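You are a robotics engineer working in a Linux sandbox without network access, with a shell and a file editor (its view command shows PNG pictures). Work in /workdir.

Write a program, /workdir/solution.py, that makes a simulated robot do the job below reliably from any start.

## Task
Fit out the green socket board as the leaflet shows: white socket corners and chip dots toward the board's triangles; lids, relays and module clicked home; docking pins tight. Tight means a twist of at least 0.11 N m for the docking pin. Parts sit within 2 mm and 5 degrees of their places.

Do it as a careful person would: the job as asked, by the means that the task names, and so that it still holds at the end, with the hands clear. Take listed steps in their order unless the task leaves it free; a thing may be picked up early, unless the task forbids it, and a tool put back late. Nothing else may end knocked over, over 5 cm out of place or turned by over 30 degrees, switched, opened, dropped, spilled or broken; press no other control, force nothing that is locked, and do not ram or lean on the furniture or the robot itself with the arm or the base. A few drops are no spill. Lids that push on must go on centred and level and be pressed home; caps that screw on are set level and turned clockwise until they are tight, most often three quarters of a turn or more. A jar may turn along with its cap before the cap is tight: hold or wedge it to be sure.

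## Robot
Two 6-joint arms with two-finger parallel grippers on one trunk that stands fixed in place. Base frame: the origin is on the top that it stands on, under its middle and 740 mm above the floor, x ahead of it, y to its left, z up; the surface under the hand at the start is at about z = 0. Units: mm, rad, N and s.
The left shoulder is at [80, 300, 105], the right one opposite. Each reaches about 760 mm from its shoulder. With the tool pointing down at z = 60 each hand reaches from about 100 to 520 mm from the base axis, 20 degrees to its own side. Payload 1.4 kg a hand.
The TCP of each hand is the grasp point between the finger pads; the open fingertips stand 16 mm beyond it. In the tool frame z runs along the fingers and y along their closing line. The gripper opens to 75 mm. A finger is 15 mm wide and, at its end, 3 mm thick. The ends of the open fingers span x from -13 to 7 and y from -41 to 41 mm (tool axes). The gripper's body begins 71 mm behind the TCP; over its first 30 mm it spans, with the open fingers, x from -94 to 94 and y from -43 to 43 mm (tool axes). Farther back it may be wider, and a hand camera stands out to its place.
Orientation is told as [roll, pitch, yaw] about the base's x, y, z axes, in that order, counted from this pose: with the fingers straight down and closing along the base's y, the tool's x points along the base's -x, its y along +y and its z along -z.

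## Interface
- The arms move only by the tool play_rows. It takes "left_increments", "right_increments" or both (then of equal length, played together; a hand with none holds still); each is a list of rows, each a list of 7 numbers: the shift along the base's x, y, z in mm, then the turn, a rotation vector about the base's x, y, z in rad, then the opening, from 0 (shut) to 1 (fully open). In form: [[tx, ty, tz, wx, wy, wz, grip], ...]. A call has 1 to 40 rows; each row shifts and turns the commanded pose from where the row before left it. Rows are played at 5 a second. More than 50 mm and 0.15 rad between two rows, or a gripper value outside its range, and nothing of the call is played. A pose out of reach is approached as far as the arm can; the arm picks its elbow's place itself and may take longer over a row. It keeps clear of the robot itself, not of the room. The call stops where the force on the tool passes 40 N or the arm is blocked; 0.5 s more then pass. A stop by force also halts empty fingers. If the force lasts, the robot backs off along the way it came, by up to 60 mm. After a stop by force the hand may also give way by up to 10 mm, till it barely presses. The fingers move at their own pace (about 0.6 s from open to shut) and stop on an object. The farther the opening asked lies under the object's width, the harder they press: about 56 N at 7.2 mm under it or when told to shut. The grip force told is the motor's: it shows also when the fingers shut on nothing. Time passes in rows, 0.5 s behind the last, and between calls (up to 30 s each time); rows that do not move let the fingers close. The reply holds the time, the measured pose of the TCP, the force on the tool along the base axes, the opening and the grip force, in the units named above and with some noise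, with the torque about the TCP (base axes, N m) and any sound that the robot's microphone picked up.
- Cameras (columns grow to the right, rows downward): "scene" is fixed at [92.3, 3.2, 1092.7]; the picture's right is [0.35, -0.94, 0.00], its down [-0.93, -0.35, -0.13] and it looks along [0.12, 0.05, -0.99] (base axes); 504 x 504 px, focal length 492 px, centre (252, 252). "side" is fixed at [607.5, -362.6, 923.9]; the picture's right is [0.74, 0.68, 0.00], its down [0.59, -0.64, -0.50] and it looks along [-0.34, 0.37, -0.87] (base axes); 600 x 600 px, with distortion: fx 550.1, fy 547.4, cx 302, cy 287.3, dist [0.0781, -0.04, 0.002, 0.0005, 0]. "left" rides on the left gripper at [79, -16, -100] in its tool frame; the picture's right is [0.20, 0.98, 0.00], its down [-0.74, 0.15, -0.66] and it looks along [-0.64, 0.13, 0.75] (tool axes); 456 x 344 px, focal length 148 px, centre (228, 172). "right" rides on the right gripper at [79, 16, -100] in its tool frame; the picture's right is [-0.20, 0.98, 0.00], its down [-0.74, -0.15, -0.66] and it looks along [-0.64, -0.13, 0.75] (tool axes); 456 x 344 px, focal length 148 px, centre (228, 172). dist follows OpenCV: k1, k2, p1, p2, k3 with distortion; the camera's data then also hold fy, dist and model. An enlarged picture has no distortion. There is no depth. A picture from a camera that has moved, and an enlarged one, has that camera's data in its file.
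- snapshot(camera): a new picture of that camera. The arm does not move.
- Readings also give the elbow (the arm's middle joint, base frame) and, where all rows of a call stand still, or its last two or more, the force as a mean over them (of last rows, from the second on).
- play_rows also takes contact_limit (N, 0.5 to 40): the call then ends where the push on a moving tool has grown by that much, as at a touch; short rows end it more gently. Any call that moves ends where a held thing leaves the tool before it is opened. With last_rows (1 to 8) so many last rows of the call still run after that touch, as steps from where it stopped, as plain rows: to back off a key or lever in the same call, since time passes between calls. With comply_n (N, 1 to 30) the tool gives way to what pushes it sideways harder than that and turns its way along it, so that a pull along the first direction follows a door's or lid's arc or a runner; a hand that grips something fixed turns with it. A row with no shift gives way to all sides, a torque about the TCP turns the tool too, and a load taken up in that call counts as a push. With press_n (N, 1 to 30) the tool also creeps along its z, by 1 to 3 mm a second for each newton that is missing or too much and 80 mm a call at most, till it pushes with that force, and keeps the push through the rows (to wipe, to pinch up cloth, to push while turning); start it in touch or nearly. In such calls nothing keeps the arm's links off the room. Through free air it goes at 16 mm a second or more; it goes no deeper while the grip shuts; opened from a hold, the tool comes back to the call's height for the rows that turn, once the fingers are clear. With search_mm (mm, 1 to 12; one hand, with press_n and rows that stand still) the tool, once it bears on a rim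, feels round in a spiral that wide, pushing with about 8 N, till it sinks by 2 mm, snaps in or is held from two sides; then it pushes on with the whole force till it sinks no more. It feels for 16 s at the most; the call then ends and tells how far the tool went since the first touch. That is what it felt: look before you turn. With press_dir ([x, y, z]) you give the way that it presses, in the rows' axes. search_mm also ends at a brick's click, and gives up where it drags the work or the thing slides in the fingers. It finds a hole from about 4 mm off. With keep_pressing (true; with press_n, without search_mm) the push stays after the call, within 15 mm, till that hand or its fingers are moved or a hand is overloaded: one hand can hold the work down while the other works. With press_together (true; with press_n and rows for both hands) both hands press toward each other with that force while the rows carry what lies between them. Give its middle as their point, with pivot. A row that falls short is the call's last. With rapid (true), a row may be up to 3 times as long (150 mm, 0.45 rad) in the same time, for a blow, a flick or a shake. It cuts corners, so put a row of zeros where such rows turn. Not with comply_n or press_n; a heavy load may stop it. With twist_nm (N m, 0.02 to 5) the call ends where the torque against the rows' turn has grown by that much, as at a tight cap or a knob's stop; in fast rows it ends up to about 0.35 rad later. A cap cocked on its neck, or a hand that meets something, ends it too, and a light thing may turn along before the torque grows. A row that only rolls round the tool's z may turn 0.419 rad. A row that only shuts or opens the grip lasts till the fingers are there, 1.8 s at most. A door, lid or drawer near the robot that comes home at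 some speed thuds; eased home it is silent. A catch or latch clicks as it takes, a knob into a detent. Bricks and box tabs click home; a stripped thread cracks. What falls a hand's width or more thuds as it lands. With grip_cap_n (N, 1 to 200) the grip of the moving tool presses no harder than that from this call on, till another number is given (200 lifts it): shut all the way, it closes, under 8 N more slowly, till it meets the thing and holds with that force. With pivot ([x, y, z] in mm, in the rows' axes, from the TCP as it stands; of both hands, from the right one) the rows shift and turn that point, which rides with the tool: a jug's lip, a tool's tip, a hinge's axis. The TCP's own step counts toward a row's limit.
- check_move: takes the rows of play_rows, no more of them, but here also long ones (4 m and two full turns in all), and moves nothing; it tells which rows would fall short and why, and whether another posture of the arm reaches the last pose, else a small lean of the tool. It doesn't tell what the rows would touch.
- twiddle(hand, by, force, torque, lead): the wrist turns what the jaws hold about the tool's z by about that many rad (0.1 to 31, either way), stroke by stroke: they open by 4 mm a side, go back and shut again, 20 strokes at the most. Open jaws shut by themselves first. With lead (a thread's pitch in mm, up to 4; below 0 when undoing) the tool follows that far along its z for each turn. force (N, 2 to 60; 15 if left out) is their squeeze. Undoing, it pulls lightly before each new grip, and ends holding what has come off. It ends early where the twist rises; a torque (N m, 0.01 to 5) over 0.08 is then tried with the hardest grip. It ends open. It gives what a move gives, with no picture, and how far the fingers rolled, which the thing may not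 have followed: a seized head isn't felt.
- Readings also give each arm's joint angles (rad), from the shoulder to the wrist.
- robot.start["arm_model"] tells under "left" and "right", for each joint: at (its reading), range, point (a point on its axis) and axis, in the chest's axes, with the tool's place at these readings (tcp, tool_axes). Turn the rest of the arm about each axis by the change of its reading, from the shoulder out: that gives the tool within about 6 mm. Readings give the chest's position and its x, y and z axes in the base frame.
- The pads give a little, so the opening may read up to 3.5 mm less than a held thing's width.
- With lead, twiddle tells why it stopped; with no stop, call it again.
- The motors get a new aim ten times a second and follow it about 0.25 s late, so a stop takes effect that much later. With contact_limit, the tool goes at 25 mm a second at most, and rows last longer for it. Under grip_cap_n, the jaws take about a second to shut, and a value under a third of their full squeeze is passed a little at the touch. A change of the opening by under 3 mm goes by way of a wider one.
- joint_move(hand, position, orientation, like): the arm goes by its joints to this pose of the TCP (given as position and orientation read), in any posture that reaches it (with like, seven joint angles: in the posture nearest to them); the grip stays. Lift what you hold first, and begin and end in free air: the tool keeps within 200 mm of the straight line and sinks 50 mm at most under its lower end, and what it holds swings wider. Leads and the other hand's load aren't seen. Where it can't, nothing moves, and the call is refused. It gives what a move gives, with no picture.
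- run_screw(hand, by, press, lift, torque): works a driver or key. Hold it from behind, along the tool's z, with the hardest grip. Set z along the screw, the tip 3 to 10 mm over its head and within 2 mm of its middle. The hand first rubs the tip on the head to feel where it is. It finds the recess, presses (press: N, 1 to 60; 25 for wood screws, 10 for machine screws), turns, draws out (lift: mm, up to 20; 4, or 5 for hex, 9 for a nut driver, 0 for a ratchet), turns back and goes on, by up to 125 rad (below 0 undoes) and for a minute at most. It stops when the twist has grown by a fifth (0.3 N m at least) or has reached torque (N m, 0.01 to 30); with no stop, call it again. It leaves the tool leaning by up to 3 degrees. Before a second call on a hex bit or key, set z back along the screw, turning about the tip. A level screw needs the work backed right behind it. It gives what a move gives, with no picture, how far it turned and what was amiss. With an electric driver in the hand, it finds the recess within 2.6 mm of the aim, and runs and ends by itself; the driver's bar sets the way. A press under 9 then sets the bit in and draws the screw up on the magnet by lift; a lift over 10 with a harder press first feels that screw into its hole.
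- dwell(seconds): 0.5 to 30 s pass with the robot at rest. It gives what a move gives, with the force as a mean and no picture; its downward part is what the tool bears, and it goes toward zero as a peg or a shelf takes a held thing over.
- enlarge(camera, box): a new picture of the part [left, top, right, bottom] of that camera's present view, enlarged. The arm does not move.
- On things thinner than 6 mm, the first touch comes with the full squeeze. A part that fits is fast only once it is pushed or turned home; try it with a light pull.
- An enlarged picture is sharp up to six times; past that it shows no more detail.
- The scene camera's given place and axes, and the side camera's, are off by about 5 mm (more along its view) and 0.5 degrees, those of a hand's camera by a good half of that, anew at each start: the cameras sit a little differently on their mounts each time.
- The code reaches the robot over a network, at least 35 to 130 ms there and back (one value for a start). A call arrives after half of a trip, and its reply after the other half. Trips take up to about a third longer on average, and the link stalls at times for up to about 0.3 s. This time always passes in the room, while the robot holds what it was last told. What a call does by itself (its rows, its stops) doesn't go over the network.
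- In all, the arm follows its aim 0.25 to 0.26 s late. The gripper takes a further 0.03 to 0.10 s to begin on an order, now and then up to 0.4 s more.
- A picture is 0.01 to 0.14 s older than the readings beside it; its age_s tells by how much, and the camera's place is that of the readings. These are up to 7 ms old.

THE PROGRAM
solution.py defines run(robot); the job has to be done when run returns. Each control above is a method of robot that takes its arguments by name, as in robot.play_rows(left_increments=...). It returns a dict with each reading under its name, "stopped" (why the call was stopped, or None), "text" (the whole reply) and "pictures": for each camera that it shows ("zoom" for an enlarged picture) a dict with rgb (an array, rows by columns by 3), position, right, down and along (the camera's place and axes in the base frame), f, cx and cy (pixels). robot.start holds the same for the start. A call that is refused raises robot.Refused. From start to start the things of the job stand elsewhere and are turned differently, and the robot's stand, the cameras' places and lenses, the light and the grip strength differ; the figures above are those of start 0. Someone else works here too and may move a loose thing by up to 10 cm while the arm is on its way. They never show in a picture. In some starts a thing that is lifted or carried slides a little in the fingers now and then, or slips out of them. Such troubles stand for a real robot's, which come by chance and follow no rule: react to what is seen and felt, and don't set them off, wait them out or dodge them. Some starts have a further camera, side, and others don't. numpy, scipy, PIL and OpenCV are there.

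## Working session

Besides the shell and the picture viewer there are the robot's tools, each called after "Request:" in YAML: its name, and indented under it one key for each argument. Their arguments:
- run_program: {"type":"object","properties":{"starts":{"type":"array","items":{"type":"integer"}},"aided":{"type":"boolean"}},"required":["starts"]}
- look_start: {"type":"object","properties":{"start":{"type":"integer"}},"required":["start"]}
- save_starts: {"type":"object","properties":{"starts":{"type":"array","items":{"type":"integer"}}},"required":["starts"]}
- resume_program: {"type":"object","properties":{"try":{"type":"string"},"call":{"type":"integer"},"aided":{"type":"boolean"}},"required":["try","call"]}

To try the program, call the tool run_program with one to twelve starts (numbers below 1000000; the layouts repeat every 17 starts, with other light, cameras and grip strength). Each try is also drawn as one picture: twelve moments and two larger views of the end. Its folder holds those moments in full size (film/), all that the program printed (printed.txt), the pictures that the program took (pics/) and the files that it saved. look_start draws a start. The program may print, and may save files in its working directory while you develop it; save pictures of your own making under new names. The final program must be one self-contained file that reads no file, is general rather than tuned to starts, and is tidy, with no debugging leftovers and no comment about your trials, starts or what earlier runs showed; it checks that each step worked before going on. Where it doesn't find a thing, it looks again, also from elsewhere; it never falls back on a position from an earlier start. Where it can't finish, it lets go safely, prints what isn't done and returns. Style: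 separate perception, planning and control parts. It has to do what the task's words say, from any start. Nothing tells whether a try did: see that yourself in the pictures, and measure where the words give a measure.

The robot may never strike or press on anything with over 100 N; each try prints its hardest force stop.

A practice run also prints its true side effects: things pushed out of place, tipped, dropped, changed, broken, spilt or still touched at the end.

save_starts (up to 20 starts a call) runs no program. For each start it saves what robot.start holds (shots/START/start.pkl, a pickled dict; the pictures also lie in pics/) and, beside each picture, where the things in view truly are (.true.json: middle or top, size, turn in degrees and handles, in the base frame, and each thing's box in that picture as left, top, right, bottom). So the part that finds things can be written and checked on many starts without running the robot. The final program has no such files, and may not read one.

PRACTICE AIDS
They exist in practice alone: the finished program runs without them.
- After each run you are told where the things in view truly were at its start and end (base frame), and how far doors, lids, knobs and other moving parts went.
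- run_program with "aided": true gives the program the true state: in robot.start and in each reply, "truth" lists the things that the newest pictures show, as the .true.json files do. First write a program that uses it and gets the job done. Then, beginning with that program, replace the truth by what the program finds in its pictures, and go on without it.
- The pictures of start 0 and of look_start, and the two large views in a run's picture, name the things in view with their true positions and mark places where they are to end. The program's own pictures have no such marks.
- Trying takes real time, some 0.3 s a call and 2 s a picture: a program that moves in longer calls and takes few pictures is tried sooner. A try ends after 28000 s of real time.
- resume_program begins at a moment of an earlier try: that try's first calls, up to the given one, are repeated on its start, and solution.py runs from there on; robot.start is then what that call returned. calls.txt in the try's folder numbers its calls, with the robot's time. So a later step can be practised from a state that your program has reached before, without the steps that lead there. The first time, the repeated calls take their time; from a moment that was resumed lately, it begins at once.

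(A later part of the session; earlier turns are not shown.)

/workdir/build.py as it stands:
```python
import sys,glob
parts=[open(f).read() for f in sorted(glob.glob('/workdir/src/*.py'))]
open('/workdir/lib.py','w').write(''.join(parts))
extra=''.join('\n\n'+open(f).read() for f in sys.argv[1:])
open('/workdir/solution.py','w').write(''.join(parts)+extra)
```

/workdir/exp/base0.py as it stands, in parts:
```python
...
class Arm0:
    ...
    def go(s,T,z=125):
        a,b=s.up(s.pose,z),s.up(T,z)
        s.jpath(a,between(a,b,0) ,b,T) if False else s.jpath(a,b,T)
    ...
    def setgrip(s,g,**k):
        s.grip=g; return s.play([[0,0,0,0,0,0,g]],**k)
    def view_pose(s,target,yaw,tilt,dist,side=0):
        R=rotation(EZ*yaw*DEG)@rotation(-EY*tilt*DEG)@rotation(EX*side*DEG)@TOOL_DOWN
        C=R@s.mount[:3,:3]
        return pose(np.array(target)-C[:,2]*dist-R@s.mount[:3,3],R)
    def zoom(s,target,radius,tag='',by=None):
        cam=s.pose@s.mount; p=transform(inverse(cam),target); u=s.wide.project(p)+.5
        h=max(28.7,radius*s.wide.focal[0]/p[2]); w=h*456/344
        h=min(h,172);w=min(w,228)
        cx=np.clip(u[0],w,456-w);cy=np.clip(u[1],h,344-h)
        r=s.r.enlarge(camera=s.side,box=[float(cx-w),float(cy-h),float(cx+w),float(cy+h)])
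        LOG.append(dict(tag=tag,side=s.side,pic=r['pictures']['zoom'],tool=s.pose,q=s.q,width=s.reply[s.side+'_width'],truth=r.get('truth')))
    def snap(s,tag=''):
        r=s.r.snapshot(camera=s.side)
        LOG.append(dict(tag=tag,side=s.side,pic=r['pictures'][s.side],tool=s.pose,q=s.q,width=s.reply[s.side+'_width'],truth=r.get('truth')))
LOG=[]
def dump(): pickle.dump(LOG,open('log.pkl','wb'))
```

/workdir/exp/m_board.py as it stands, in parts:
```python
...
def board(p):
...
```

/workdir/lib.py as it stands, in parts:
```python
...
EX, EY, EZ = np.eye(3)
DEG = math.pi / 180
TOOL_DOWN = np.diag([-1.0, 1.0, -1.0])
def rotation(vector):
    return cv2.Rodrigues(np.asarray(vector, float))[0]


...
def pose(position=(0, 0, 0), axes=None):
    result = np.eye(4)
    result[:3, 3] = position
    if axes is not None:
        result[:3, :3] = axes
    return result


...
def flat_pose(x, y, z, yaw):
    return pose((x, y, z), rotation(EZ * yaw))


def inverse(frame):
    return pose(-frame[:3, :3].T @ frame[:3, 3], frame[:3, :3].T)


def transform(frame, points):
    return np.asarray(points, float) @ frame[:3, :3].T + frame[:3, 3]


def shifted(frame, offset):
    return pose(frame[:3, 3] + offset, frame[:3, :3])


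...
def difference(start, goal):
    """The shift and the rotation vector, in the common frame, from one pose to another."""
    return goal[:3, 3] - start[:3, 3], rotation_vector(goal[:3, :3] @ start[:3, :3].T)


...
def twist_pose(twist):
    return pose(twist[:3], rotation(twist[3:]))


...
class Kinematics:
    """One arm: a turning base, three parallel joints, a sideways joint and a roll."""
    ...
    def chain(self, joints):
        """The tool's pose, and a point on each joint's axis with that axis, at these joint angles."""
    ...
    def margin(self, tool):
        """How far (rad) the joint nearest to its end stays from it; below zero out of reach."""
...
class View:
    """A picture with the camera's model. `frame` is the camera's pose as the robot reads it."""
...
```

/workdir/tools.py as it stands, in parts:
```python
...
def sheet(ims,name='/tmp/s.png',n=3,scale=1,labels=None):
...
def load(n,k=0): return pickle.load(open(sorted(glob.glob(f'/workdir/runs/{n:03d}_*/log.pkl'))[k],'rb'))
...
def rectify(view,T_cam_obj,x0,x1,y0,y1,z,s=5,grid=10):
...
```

View /tmp/s.png

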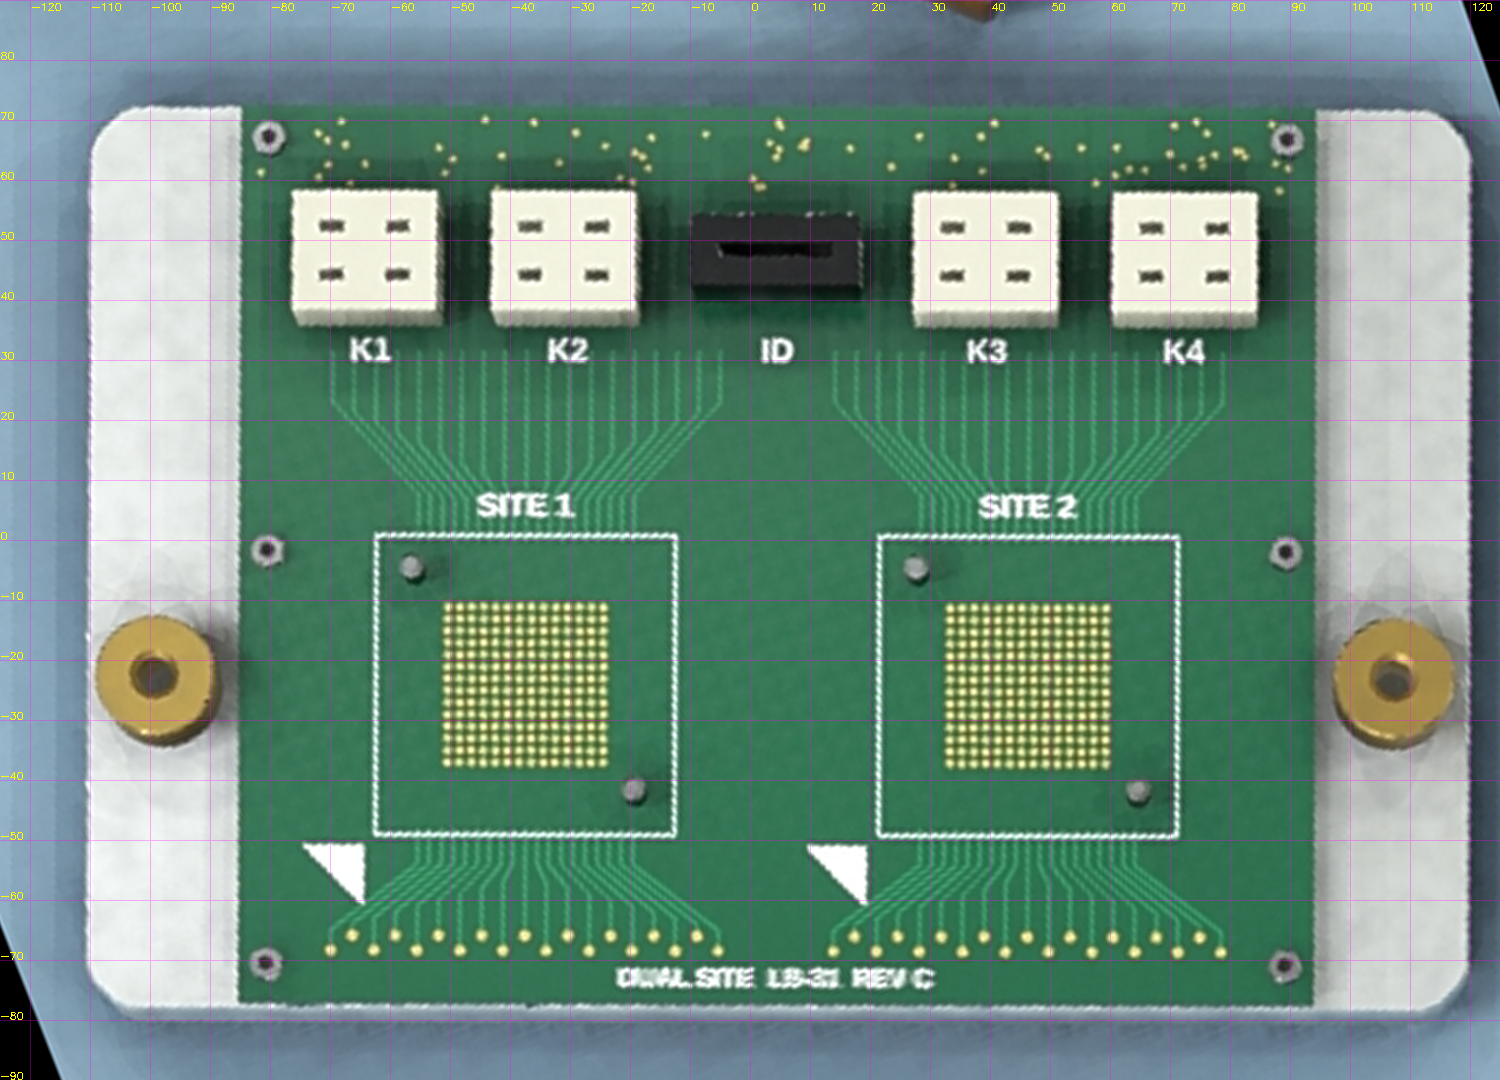

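```bash
cd /workdir; cat > py <<'EOF'
#!/bin/bash
cd /workdir; OMP_NUM_THREADS=1 OPENBLAS_NUM_THREADS=1 PYTHONPATH=/workdir:/workdir/exp:$PYTHONPATH exec python3 "$@"
EOF
chmod +x py; rm /tmp/s.png; time ./py exp/m_board.py
```

```text
5540 0.06735777854919434
0 [np.float64(0.57), np.float64(0.57), np.float64(0.57)] 0.51 0.6 | 2 [np.float64(0.64), np.float64(0.64), np.float64(0.64)] 0.6 0.5 | 4 [np.float64(0.64), np.float64(0.64), np.float64(0.4)] 0.65 0.5 | 6 [np.float64(0.65), np.float64(0.65), np.float64(0.33)] 0.59 0.5 | 8 [np.float64(0.49), np.float64(0.49), np.float64(0.49)] 0.49 0.5 | 10 [np.float64(0.52), np.float64(0.52), np.float64(0.52)] 0.56 0.5 | 12 [np.float64(0.55), np.float64(0.55), np.float64(0.55)] 0.51 0.5 | 14 [np.float64(0.52), np.float64(0.53), np.float64(0.29)] 0.54 0.6 | 16 [np.float64(0.67), np.float64(0.66), np.float64(0.67)] 0.65 0.5 | 18 [np.float64(0.42), np.float64(0.29), np.float64(0.43)] 0.54 0.5 | 20 [np.float64(0.62), np.float64(0.62), np.float64(0.4)] 0.65 0.5 | 22 [np.float64(0.5), np.float64(0.5), np.float64(0.37)] 0.44 0.6 | 24 [np.float64(0.67), np.float64(0.31), np.float64(0.35)] 0.68 0.5 | 26 [np.float64(0.62), np.float64(0.62), np.float64(0.34)] 0.51 0.6 | 28 [np.float64(0.58), np.float64(0.32), np.float64(0.45)] 0.59 0.5 | 30 [np.float64(0.65), np.float64(0.65), np.float64(0.31)] 0.58 0.5 | 32 [np.float64(0.66), np.float64(0.66), np.float64(0.66)] 0.66 0.5 | 34 [np.float64(0.68), np.float64(0.68), np.float64(0.68)] 0.56 0.5 | 36 [np.float64(0.66), np.float64(0.66), np.float64(0.37)] 0.57 0.5 | 38 [np.float64(0.58), np.float64(0.58), np.float64(0.58)] 0.56 0.5 | 40 [np.float64(0.56), np.float64(0.56), np.float64(0.35)] 0.56 0.5 | 42 [np.float64(0.64), np.float64(0.64), np.float64(0.64)] 0.66 0.5 | 44 [np.float64(0.57), np.float64(0.57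), np.float64(0.34)] 0.59 0.5 | 46 [np.float64(0.68), np.float64(0.47), np.float64(0.68)] 0.69 0.5 | 48 [np.float64(0.53), np.float64(0.53), np.float64(0.36)] 0.48 0.6 | 50 [np.float64(0.62), np.float64(0.62), np.float64(0.35)] 0.66 0.5 | 52 [np.float64(0.62), np.float64(0.62), np.float64(0.38)] 0.56 0.5 | 54 [np.float64(0.62), np.float64(0.62), np.float64(0.31)] 0.6 0.5 | 56 [np.float64(0.63), np.float64(0.63), np.float64(0.35)] 0.61 0.5 | 58 [np.float64(0.53), np.float64(0.53), np.float64(0.34)] 0.46 0.5 | 60 [np.float64(0.65), np.float64(0.65), np.float64(0.65)] 0.63 0.5 | 62 [np.float64(0.56), np.float64(0.56), np.float64(0.3)] 0.54 0.5 | support 0.76 D=150.85(0.06) R=8.44(0.21) zp=8.85(0.03) pw=180.59(0.05) pd=150.45(0.05) sx=42.18(0.01) sy=-22.08(0.02) so=51.04(0.02) si=49.30(0.02) gp=18.56(0.02) gd=3.74(0.03) gz=18.85(0.04) k1=35.11(0.02) k2=68.20(0.03) ky=48.15(0.02) kw=24.01(0.03) kd=19.87(0.03) kz=20.91(0.03) hx=5.53(0.03) hy=4.01(0.02) hw=3.86(0.07) hd=1.86(0.05) iw=27.77(0.07) id=11.59(0.05) iz=21.77(0.04) jw=18.44(0.26) jd=2.11(0.09) bx=103.31(0.03) by=-22.10(0.04) bd=19.90(0.04) bz=18.44(0.05) bh=8.07(0.07) scx=85.30(0.04) scy=69.21(0.05) scd=5.15(0.04) scz=13.58(0.05) t0=26.96(0.03) t1=37.48(0.07) dp=3.62(0.00) dy=-65.39(0.03) dd=1.26(0.02) dr=1.82(0.03) z0=-2.46(0.07)
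support 0.70 D=150.62(0.07) R=8.27(0.22) zp=8.83(0.03) pw=180.59(0.05) pd=150.38(0.06) sx=42.18(0.01) sy=-22.09(0.02) so=51.04(0.02) si=49.31(0.02) gp=18.56(0.02) gd=3.79(0.03) gz=18.88(0.04) k1=35.12(0.02) k2=68.22(0.03) ky=48.15(0.03) kw=24.00(0.03) kd=19.86(0.03) kz=20.90(0.03) hx=5.53(0.03) hy=4.01(0.02) hw=3.86(0.07) hd=1.86(0.05) iw=27.71(0.08) id=11.61(0.06) iz=21.76(0.04) jw=18.77(0.27) jd=2.12(0.09) bx=103.33(0.03) by=-22.10(0.04) bd=19.91(0.04) bz=18.41(0.05) bh=8.09(0.08) scx=85.32(0.04) scy=69.18(0.05) scd=5.25(0.04) scz=13.59(0.05) t0=26.96(0.03) t1=37.49(0.07) dp=3.62(0.00) dy=-65.40(0.03) dd=1.26(0.02) dr=1.82(0.03) z0=-2.57(0.07)
real	1m4.449s
user	1m3.743s
sys	0m0.515s
```

```bash
cd /workdir; cat > exp/cal.py <<'EOF'
from tools import *
from scipy.optimize import least_squares
L=load(4); P,places=pickle.load(open('/tmp/board.pkl','rb'))
d=pickle.load(open('shots/0/start.pkl','rb'))
B=flat_pose(365,70,0,-90*DEG); sc=42/P['sx']
for side,rg in (('left',range(16)),('right',range(16,32))):
    k=Kinematics(d['arm_model'][side],pose((0,0,105))); D=[]
    for i in rg:
        l=L[2*i]; v=View(l['pic']); CB=inverse(v.frame)@places[i]@pose((0,0,12)); CB[:3,3]*=sc; CB=CB@pose((0,0,-15.2))
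        true_cam=B@inverse(CB); mount=inverse(l['tool'])@v.frame
        s,r=difference(l['tool'],true_cam@inverse(mount))
        print(l['q'].round(2),s.round(1),(r/DEG).round(2)); D.append((l['q'],l['tool'],mount,true_cam))
    print(mount.round(4))
    def res(x,mode):
        out=[]
        for q,tool,mount,tc in D:
            T,pts,ax=k.chain(q); dq=x[:6].copy()
            if mode:
                cs=[(pts[1]+pts[2])/2,(pts[2]+pts[3])/2,(pts[3]+pts[4])/2,pts[4],transform(T,[-30,0,-110])]; ms=[1.4,1.0,.4,.35,.7]
                tau=np.array([sum(m*9.81e-3*np.cross(c-pts[j],-EZ)@ax[j] for c,m in list(zip(cs,ms))[max(0,j-1):]) for j in range(6)])
                dq+=tau*x[12:18]
            T2=k.chain(q+dq)[0]@inverse(T)@tool@twist_pose(x[18:24]*(mode>1))
            s,r=difference(T2@mount@twist_pose(x[6:12]),tc); out+=[*s,*(r/DEG*3)]
        return np.r_[out,x[:6]/.05,x[6:9]/3,x[9:12]/.005,x[12:18]/.05,x[18:21]/5,x[21:]/.05]
    for mode in(0,1,2):
        f=least_squares(res,np.zeros(24),args=(mode,),x_scale=.01); r=f.fun[:96].reshape(-1,6); x=f.x
        print(mode,'rms',r.std(0).round(2),'dq',(x[:6]/DEG).round(2),'mount',x[6:9].round(1),(x[9:12]/DEG).round(2),'c',(x[12:18]/DEG).round(2),x[18:21].round(1),(x[21:]/DEG).round(2))
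EOF
./py exp/cal.py
```

```text
[ 0.41 -0.18  2.14  0.97  1.49 -0.97] [ 0.9  1.  -6.2] [-0.11  1.3   0.44]
[ 0.79  0.35  1.53  1.29  1.87 -0.58] [ 2.   3.1 -7. ] [0.38 1.12 0.67]
[ 0.85  0.52  1.37  1.39  1.68 -0.43] [ 3.1  3.4 -6.8] [0.52 1.01 0.79]
[0.74 0.57 1.22 1.42 1.55 0.01] [ 1.8  2.8 -6.1] [0.61 1.19 0.5 ]
[ 0.56  0.19  1.83  1.07  1.32 -0.18] [ 1.7  3.4 -5.8] [0.28 1.37 0.47]
[ 0.68 -0.04  2.04  0.94  1.52 -0.04] [ 2.   3.6 -6.5] [0.32 1.32 0.29]
[0.83 0.41 1.5  1.23 1.6  0.8 ] [ 2.2  5.9 -6.2] [0.7  1.28 0.7 ]
[0.74 0.42 1.5  1.26 1.59 1.08] [ 1.2  5.1 -6. ] [0.56 1.21 0.72]
[0.5  0.42 1.42 1.27 1.35 1.12] [ 0.4  4.3 -6. ] [0.19 1.45 0.63]
[0.56 0.41 1.66 0.91 1.15 1.47] [ 1.   4.3 -6.9] [0.49 1.52 0.52]
[0.71 0.19 1.74 1.06 1.61 1.55] [ 0.2  5.7 -7.6] [0.43 1.4  0.53]
[1.   0.54 1.27 1.27 1.78 1.84] [ 0.3  6.5 -9.5] [0.97 1.18 0.46]
[0.44 0.32 1.56 1.15 1.34 1.42] [-0.3  4.1 -6.6] [-0.02  1.43  0.55]
[0.84 0.3  1.66 1.01 1.92 1.79] [-0.3  6.2 -8.8] [0.55 1.36 0.33]
[0.57 0.55 1.34 1.21 1.33 1.82] [ 0.2  5.  -7.4] [0.43 1.49 0.72]
[0.52 0.32 1.62 1.1  1.47 1.88] [-1.2  4.1 -6.9] [0.15 1.4  0.52]
[[ 2.033000e-01 -7.369000e-01 -6.447000e-01  7.799110e+01]
 [ 9.791000e-01  1.532000e-01  1.337000e-01 -1.633010e+01]
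 [ 2.000000e-04 -6.584000e-01  7.527000e-01 -1.004834e+02]
 [ 0.000000e+00  0.000000e+00  0.000000e+00  1.000000e+00]]
0 rms [0.68 0.64 0.63 0.32 0.26 0.36] dq [-0.7   0.91  0.11  0.28 -0.61 -0.13] mount [1.5 0.  2. ] [-0.09  0.09  0.04] c [0. 0. 0. 0. 0. 0.] [0. 0. 0.] [0. 0. 0.]
1 rms [0.67 0.63 0.59 0.35 0.24 0.34] dq [-0.71  0.94 -1.11  0.3  -0.61 -0.13] mount [ 1.5 -0.   1.9] [-0.08  0.09  0.04] c [-0.   -0.    0.24 -0.09 -0.1   1.1 ] [0. 0. 0.] [0. 0. 0.]
2 rms [0.67 0.62 0.58 0.35 0.24 0.35] dq [-0.71  0.94 -1.1   0.33 -0.62 -0.16] mount [0.5 0.1 0.5] [ 0.    0.01 -0.  ] c [ 0.   -0.    0.23 -0.11 -0.11  1.14] [-0.8  1.4  1.1] [-0.11 -0.07 -0.06]
[0.75 0.53 1.35 1.1  1.28 1.79] [-4.5  3.2 -4.8] [ 0.46 -2.08  1.41]
[0.84 0.75 0.86 1.44 1.51 1.62] [-2.8  3.2 -5.5] [ 0.39 -1.57  1.39]
[0.8  0.65 1.07 1.22 1.4  1.32] [-3.4  3.1 -6.1] [ 0.26 -1.63  1.56]
[0.94 0.42 1.48 1.06 1.61 0.95] [-1.3  1.7 -5.2] [ 0.3  -1.16  1.51]
[0.94 0.39 1.47 1.09 1.44 0.51] [-0.4  2.1 -5.4] [ 0.12 -1.42  1.49]
[0.94 0.72 0.93 1.35 1.4  0.38] [-1.4  3.4 -6.3] [ 0.04 -1.3   1.7 ]
[0.86 0.77 0.95 1.41 1.47 0.28] [-0.3  2.8 -5.9] [ 0.13 -1.2   1.65]
[0.83 0.82 0.81 1.44 1.34 0.03] [ 0.   3.1 -5.9] [ 0.07 -1.39  1.73]
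[0.86 0.28 1.63 1.11 1.49 0.04] [ 0.   2.5 -5. ] [-0.1  -1.28  1.55]
[ 0.87  0.76  0.9   1.42  1.54 -0.43] [ 0.8  4.6 -5.1] [-0.36 -1.1   1.61]
[ 0.73  0.44  1.41  1.2   1.37 -0.75] [ 2.   2.9 -4.6] [-0.43 -1.62  1.47]
[ 0.72  0.79  0.89  1.44  1.41 -0.79] [ 0.8  5.2 -4.8] [-0.45 -1.5   1.77]
[ 1.07  0.77  0.99  1.33  1.97 -1.16] [-2.   7.5 -3.8] [-0.75 -1.28  1.31]
[ 1.    0.58  1.19  1.36  1.96 -1.34] [-1.1  6.8 -3.6] [-0.66 -1.34  1.26]
[ 1.08  0.63  1.14  1.28  1.98 -1.5 ] [-2.7  7.7 -3. ] [-0.7  -1.52  1.28]
[ 0.91  0.69  1.06  1.44  1.89 -1.72] [-0.6  7.2 -3.2] [-0.49 -1.56  1.32]
[[-2.02100e-01 -7.38100e-01 -6.43800e-01  7.90925e+01]
 [ 9.79400e-01 -1.52200e-01 -1.33000e-01  1.67730e+01]
 [ 2.00000e-04 -6.57400e-01  7.53600e-01 -1.00317e+02]
 [ 0.00000e+00  0.00000e+00  0.00000e+00  1.00000e+00]]
0 rms [0.45 0.75 0.62 0.47 0.38 0.35] dq [ 1.02 -0.41  1.78 -2.28  1.19 -0.69] mount [-1.4  1.3  0.3] [0.34 0.16 0.17] c [0. 0. 0. 0. 0. 0.] [0. 0. 0.] [0. 0. 0.]
1 rms [0.44 0.74 0.45 0.53 0.39 0.36] dq [ 1.03 -0.99  2.02 -2.04  1.18 -0.67] mount [-1.5  1.2  0.5] [0.33 0.13 0.14] c [-0.    0.05 -0.05 -0.77  0.01  0.31] [0. 0. 0.] [0. 0. 0.]
2 rms [0.44 0.75 0.44 0.52 0.35 0.34] dq [ 1.03 -1.03  2.08 -2.16  1.21 -0.34] mount [-0.4  0.   0.2] [ 0. -0.  0.] c [-0.    0.06 -0.06 -0.43  0.45  0.15] [-0.2 -1.   0.2] [-0.31  0.37 -0.31]
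```

View /tmp/s.png

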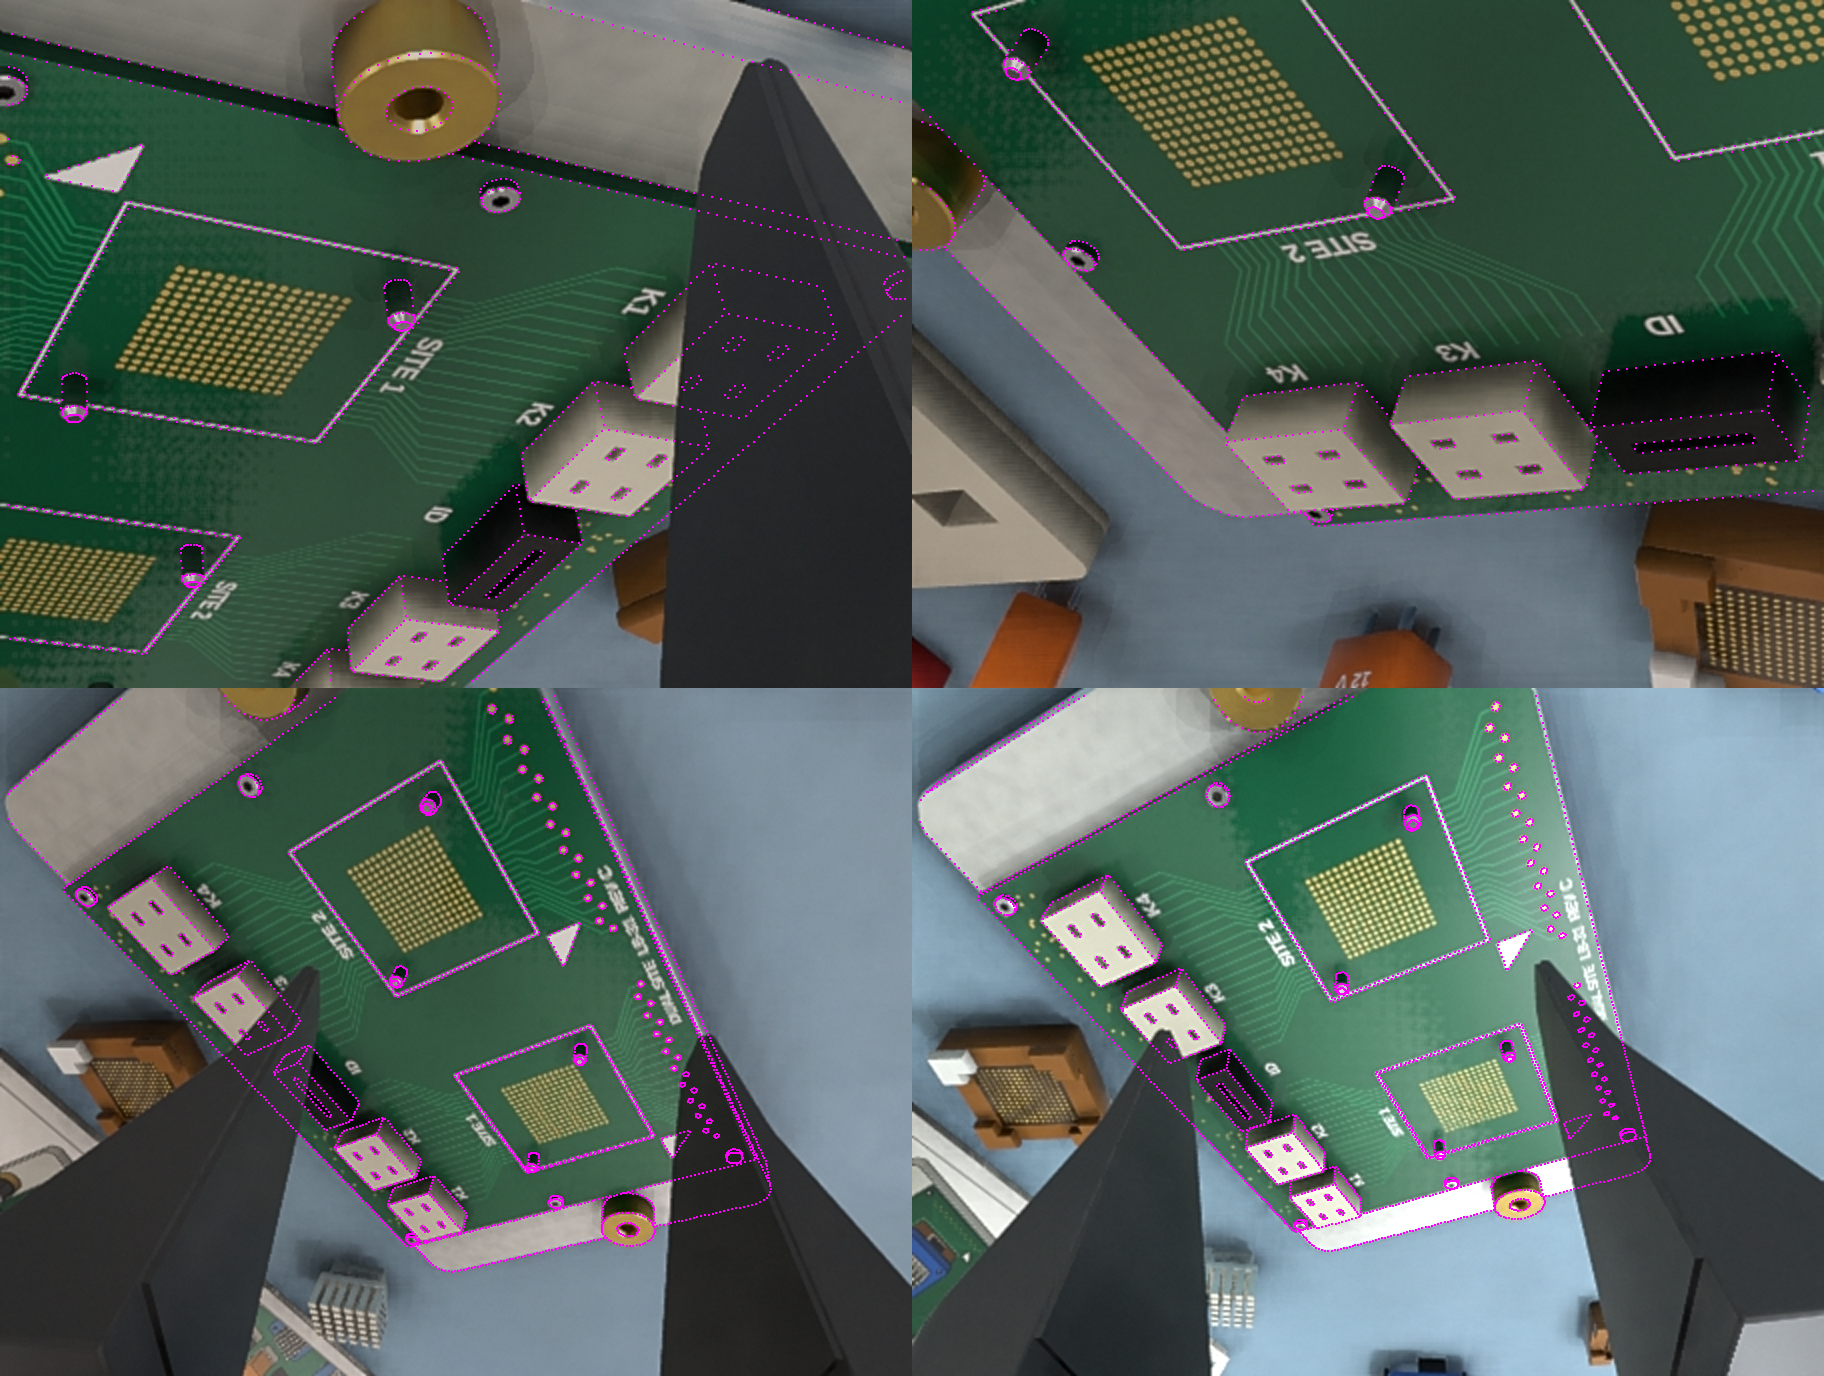

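```bash
cd /workdir; cat > exp/e2.py <<'EOF'
def run(robot):
    rng=np.random.default_rng(2)
    A={s:Arm0(robot,s) for s in('left','right')}
    def looks(a,name,tgt,rad,n=5,dist=(170,200),top=30):
        tgt=np.array(tgt,float); c=[]
        for tries in range(4000):
            yaw=rng.uniform(-180,180); tilt=[-22,0,15,30,5][len(c)%5]+rng.uniform(-5,5)+ (rng.uniform(0,25) if tries>1500 else 0)
            T=a.view_pose(tgt+[0,0,7],yaw,tilt,rng.uniform(*dist))
            T=shifted(T,EZ*max(0,top+32-T[2,3])); 
            if a.k.margin(T)>0.08 and T[0,3]<505 and np.hypot(*T[:2,3])>150 and np.hypot(*(T[:2,3]-a.k.base))>130 and (T[0,2]>-0.1 or T[0,3]<380) and all(abs(yaw-y)>25 for y,_ in c) and (T@a.mount)[0,3]<520 and np.hypot(*(T@a.mount)[:2,3])>110: c.append((yaw,T))
            if len(c)>=n: break
        c.sort(key=lambda x:x[0])
        for yaw,T in c:
            a.go(T,110); a.zoom(tgt+[0,0,5],rad,name)
    try:
      for s,a in A.items():
        a.go(pose((260,230 if s=='left' else -380,130),TOOL_DOWN))
        for g in (1,.66,.33,.15,0):
            a.setgrip(g); a.snap('fing'); a.zoom(a.pose[:3,3],45,'fing')
        a.setgrip(1)
      l,r=A['left'],A['right']
      l.go(pose((280,60,150),TOOL_DOWN))
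      r.go(r.view_pose((290,60,200),90,45,330)); 
      for yaw in (-120,-90,-45,0,45):
        l.go(pose((280,60,150),rotation(EZ*yaw*DEG)@TOOL_DOWN)); r.zoom((290,60,200),105,'grip'); LOG[-1]['other']=l.pose;LOG[-1]['oq']=l.q
      r.go(pose((300,-380,130),TOOL_DOWN))
      looks(l,'socket',(321,342,8),38,top=20); looks(l,'lid',(200,9,9),42,top=20); looks(l,'pin',(141,128,26),36,top=52); looks(l,'sink',(498,192,14),30)
      l.go(pose((300,350,130),TOOL_DOWN))
      looks(r,'relay',(483,-130,16),28); looks(r,'module',(498,-205,6),28); looks(r,'chip',(305,-132,23),32,4);looks(r,'tray',(365,-168,11),115,5,(220,250))
      t=[t for t in robot.snapshot(camera='scene')['truth'] if 'relay' in t['name'] and t['tilt']>45][0]
      looks(r,'black',t['centre'],28,4)
    finally: dump()
EOF
python3 build.py exp/base0.py exp/e2.py
```

```text
(no output)
```

Request:
run_program:
  starts: [0]
  aided: true

```text
start 0: the program ran to its end; ended at 194 s after 136 calls; force stops 0; side effects: none; picture: runs/005_start0/film.png
truly, at the start (base frame, mm): test socket middle [490.0, 48.0, 8.0], turned 68.0 degrees; set-up chip middle [305.0, -132.0, 23.0], turned -180.0 degrees; heat sink middle [498.0, 192.0, 14.0], turned -33.0 degrees; test socket middle [321.0, 342.0, 8.0], turned -106.0 degrees; set-up chip middle [305.0, -204.0, 23.0], turned -90.0 degrees; heat sink middle [534.0, 399.0, 14.0], turned -66.0 degrees; socket lid middle [200.0, 9.0, 9.0], turned 153.0 degrees; docking pin middle [141.0, 128.0, 26.0], turned -175.0 degrees; socket lid middle [457.0, 368.0, 9.0], turned -122.0 degrees; docking pin middle [177.0, -191.0, 26.0], turned 22.0 degrees; plug-in relay middle [483.0, -130.0, 16.0], turned 135.0 degrees; plug-in relay middle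 [562.0, -244.0, 16.0], turned 65.0 degrees; plug-in relay middle [500.0, -44.0, 16.0], turned -81.0 degrees; plug-in relay middle [277.0, -61.0, 11.0], turned 100.0 degrees; memory module middle [498.0, -205.0, 6.0], turned 94.0 degrees; relay and chip board middle [365.0, -168.0, 11.0], turned -90.0 degrees
truly, at the end (base frame, mm): test socket middle [490.0, 48.0, 8.0], turned 68.0 degrees; set-up chip middle [305.0, -132.0, 23.0], turned -180.0 degrees; heat sink middle [498.0, 192.0, 14.0], turned -33.0 degrees; test socket middle [321.0, 342.0, 8.0], turned -106.0 degrees; set-up chip middle [305.0, -204.0, 23.0], turned -90.0 degrees; heat sink middle [534.0, 399.0, 14.0], turned -66.0 degrees; socket lid middle [200.0, 9.0, 9.0], turned 153.0 degrees; docking pin middle [141.0, 128.0, 26.0], turned -175.0 degrees; socket lid middle [457.0, 368.0, 9.0], turned -122.0 degrees; docking pin middle [177.0, -191.0, 26.0], turned 22.0 degrees; plug-in relay middle [483.0, -130.0, 16.0], turned 135.0 degrees; plug-in relay middle [562.0, -244.0, 16.0], turned 65.0 degrees; plug-in relay middle [500.0, -44.0, 16.0], turned -81.0 degrees; plug-in relay middle [277.0, -61.0, 11.0], turned 100.0 degrees; memory module middle [498.0, -205.0, 6.0], turned 94.0 degrees; relay and chip board middle [365.0, -168.0, 11.0], turned -90.0 degrees
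```

```bash
cd /workdir; ./py -c "
from tools import *
L=load(5); print([(i,l['tag']) for i,l in enumerate(L)])
ix=[0,1,5,9]+[i for i,l in enumerate(L) if l['tag']=='grip']
sheet([L[i]['pic']['rgb'] for i in ix],n=3,labels=ix,scale=1.2)
"
```

```text
[(0, 'fing'), (1, 'fing'), (2, 'fing'), (3, 'fing'), (4, 'fing'), (5, 'fing'), (6, 'fing'), (7, 'fing'), (8, 'fing'), (9, 'fing'), (10, 'fing'), (11, 'fing'), (12, 'fing'), (13, 'fing'), (14, 'fing'), (15, 'fing'), (16, 'fing'), (17, 'fing'), (18, 'fing'), (19, 'fing'), (20, 'grip'), (21, 'grip'), (22, 'grip'), (23, 'grip'), (24, 'grip'), (25, 'socket'), (26, 'socket'), (27, 'socket'), (28, 'socket'), (29, 'socket'), (30, 'lid'), (31, 'lid'), (32, 'lid'), (33, 'lid'), (34, 'lid'), (35, 'pin'), (36, 'pin'), (37, 'pin'), (38, 'pin'), (39, 'pin'), (40, 'sink'), (41, 'sink'), (42, 'sink'), (43, 'sink'), (44, 'sink'), (45, 'relay'), (46, 'relay'), (47, 'relay'), (48, 'relay'), (49, 'relay'), (50, 'module'), (51, 'module'), (52, 'module'), (53, 'module'), (54, 'module'), (55, 'chip'), (56, 'chip'), (57, 'chip'), (58, 'chip'), (59, 'tray'), (60, 'tray'), (61, 'tray'), (62, 'tray'), (63, 'tray'), (64, 'black'), (65, 'black'), (66, 'black'), (67, 'black')]
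```

View /tmp/s.png

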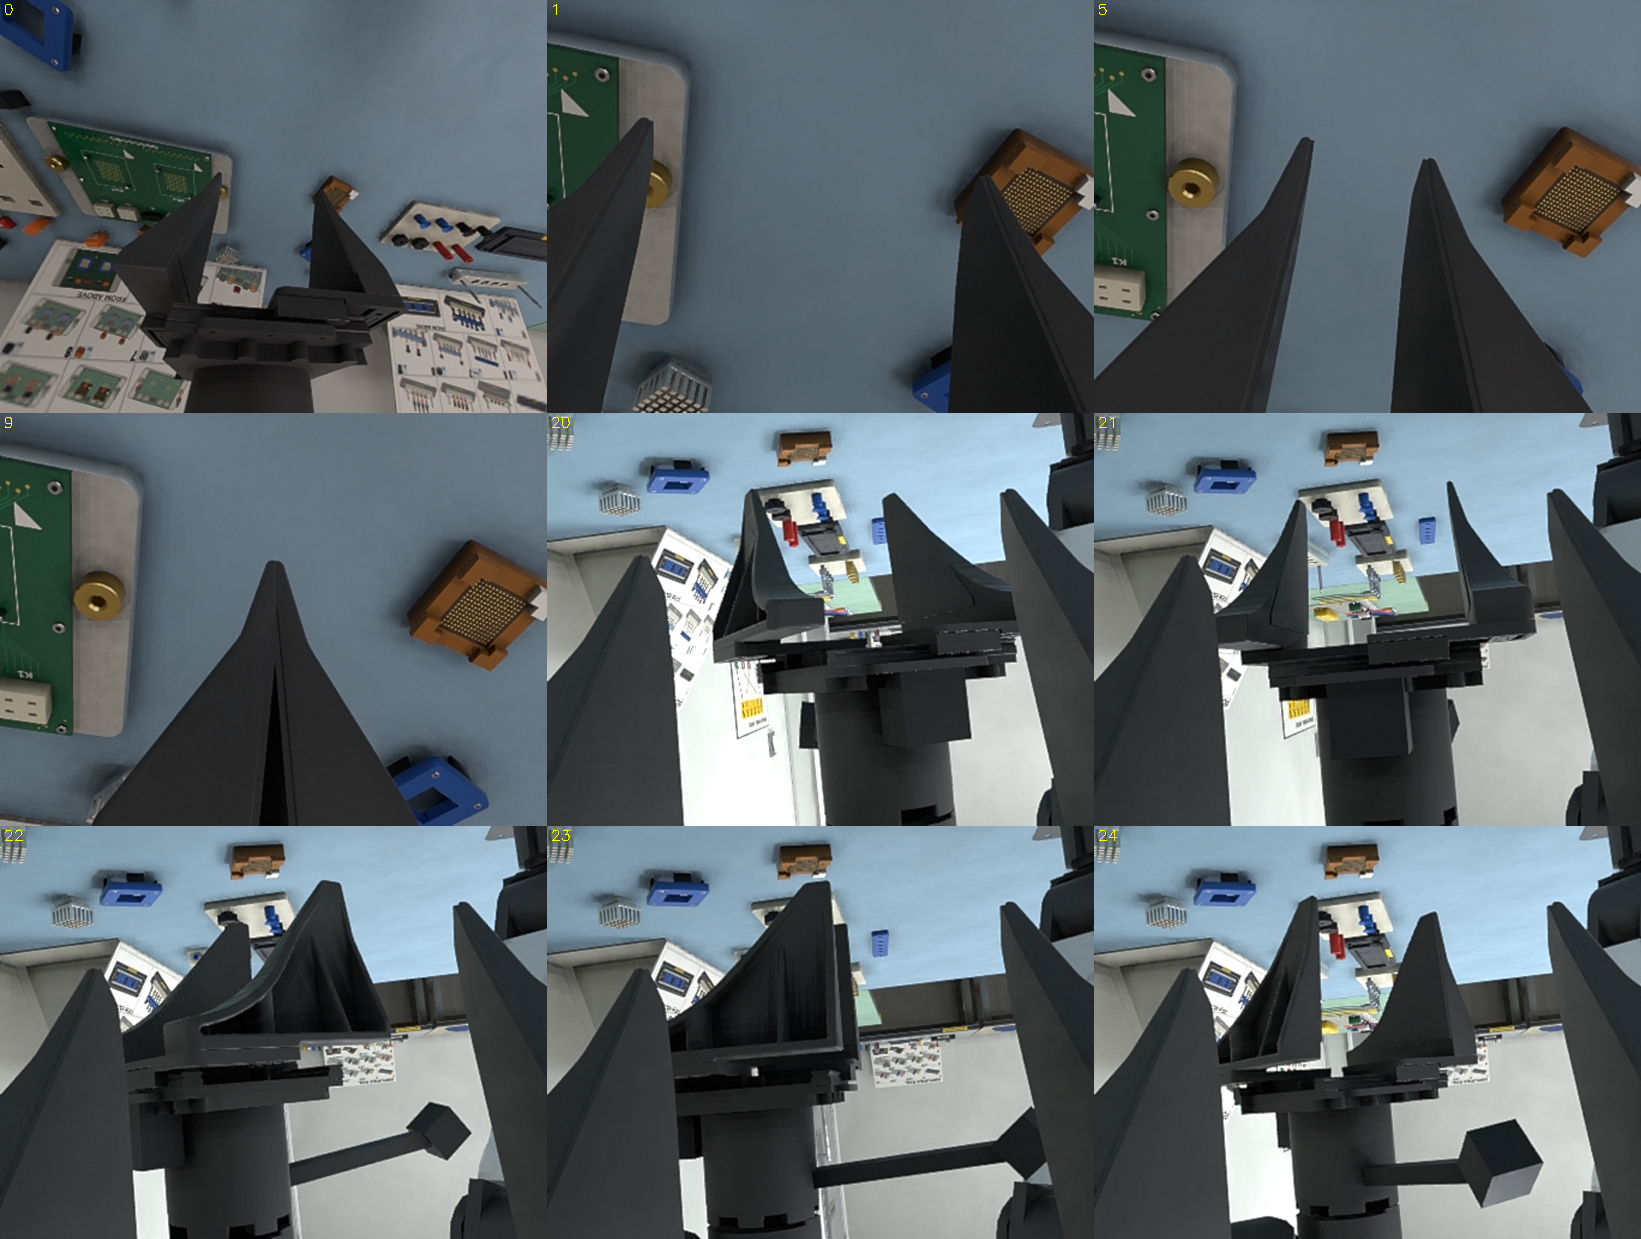

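```bash
cd /workdir; cat >> tools.py <<'EOF'
D0=pickle.load(open('/workdir/shots/0/start.pkl','rb'))
KIN={s:Kinematics(D0['arm_model'][s],pose((0,0,105))) for s in('left','right')}
CAL0={'left':(np.array([-0.7,0.91,0.11,0.28,-0.61,-0.13])*DEG,np.array([1.5,0,2,-.09*DEG,.09*DEG,.04*DEG])),'right':(np.array([1.02,-0.41,1.78,-2.28,1.19,-0.69])*DEG,np.array([-1.4,1.3,.3,.34*DEG,.16*DEG,.17*DEG]))}
def fix0(side,q): k=KIN[side]; return k.chain(q+CAL0[side][0])[0]@inverse(k.chain(q)[0])
def cam0(l): return fix0(l['side'],l['q'])@View(l['pic']).frame@twist_pose(CAL0[l['side']][1])
EOF
./py - <<'EOF'
from tools import *
L=load(5); ims=[]
for i,ax,off in ((23,np.column_stack([EX,-EZ,EY]),-38),(21,np.column_stack([EY,-EZ,-EX]),-5)):
    l=L[i]; T=inverse(cam0(l))@fix0('left',l['oq'])@l['other']@pose(axes=ax)
    print(inverse(inverse(cam0(l))@fix0('left',l['oq'])@l['other'])[:3,3])
    ims.append(rectify(View(l['pic']),T,-110,110,-30,150,off if i==23 else 5,4))
sheet(ims,n=2)
sheet([l['pic']['rgb'] for l in L[25:45]],'/tmp/a.png',n=5,scale=.85,labels=range(25,45))
sheet([L[i]['pic']['rgb'] for i in (45,46,47,48,50,51,53,54,55,56,59,61,64,65,66)],'/tmp/b.png',n=5,scale=.85,labels=(45,46,47,48,50,51,53,54,55,56,59,61,64,65,66))
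EOF
```

```text
[  33.17503786 -326.13039186  -77.82163465]
[-325.44327994  -29.43450451  -77.00969094]
```

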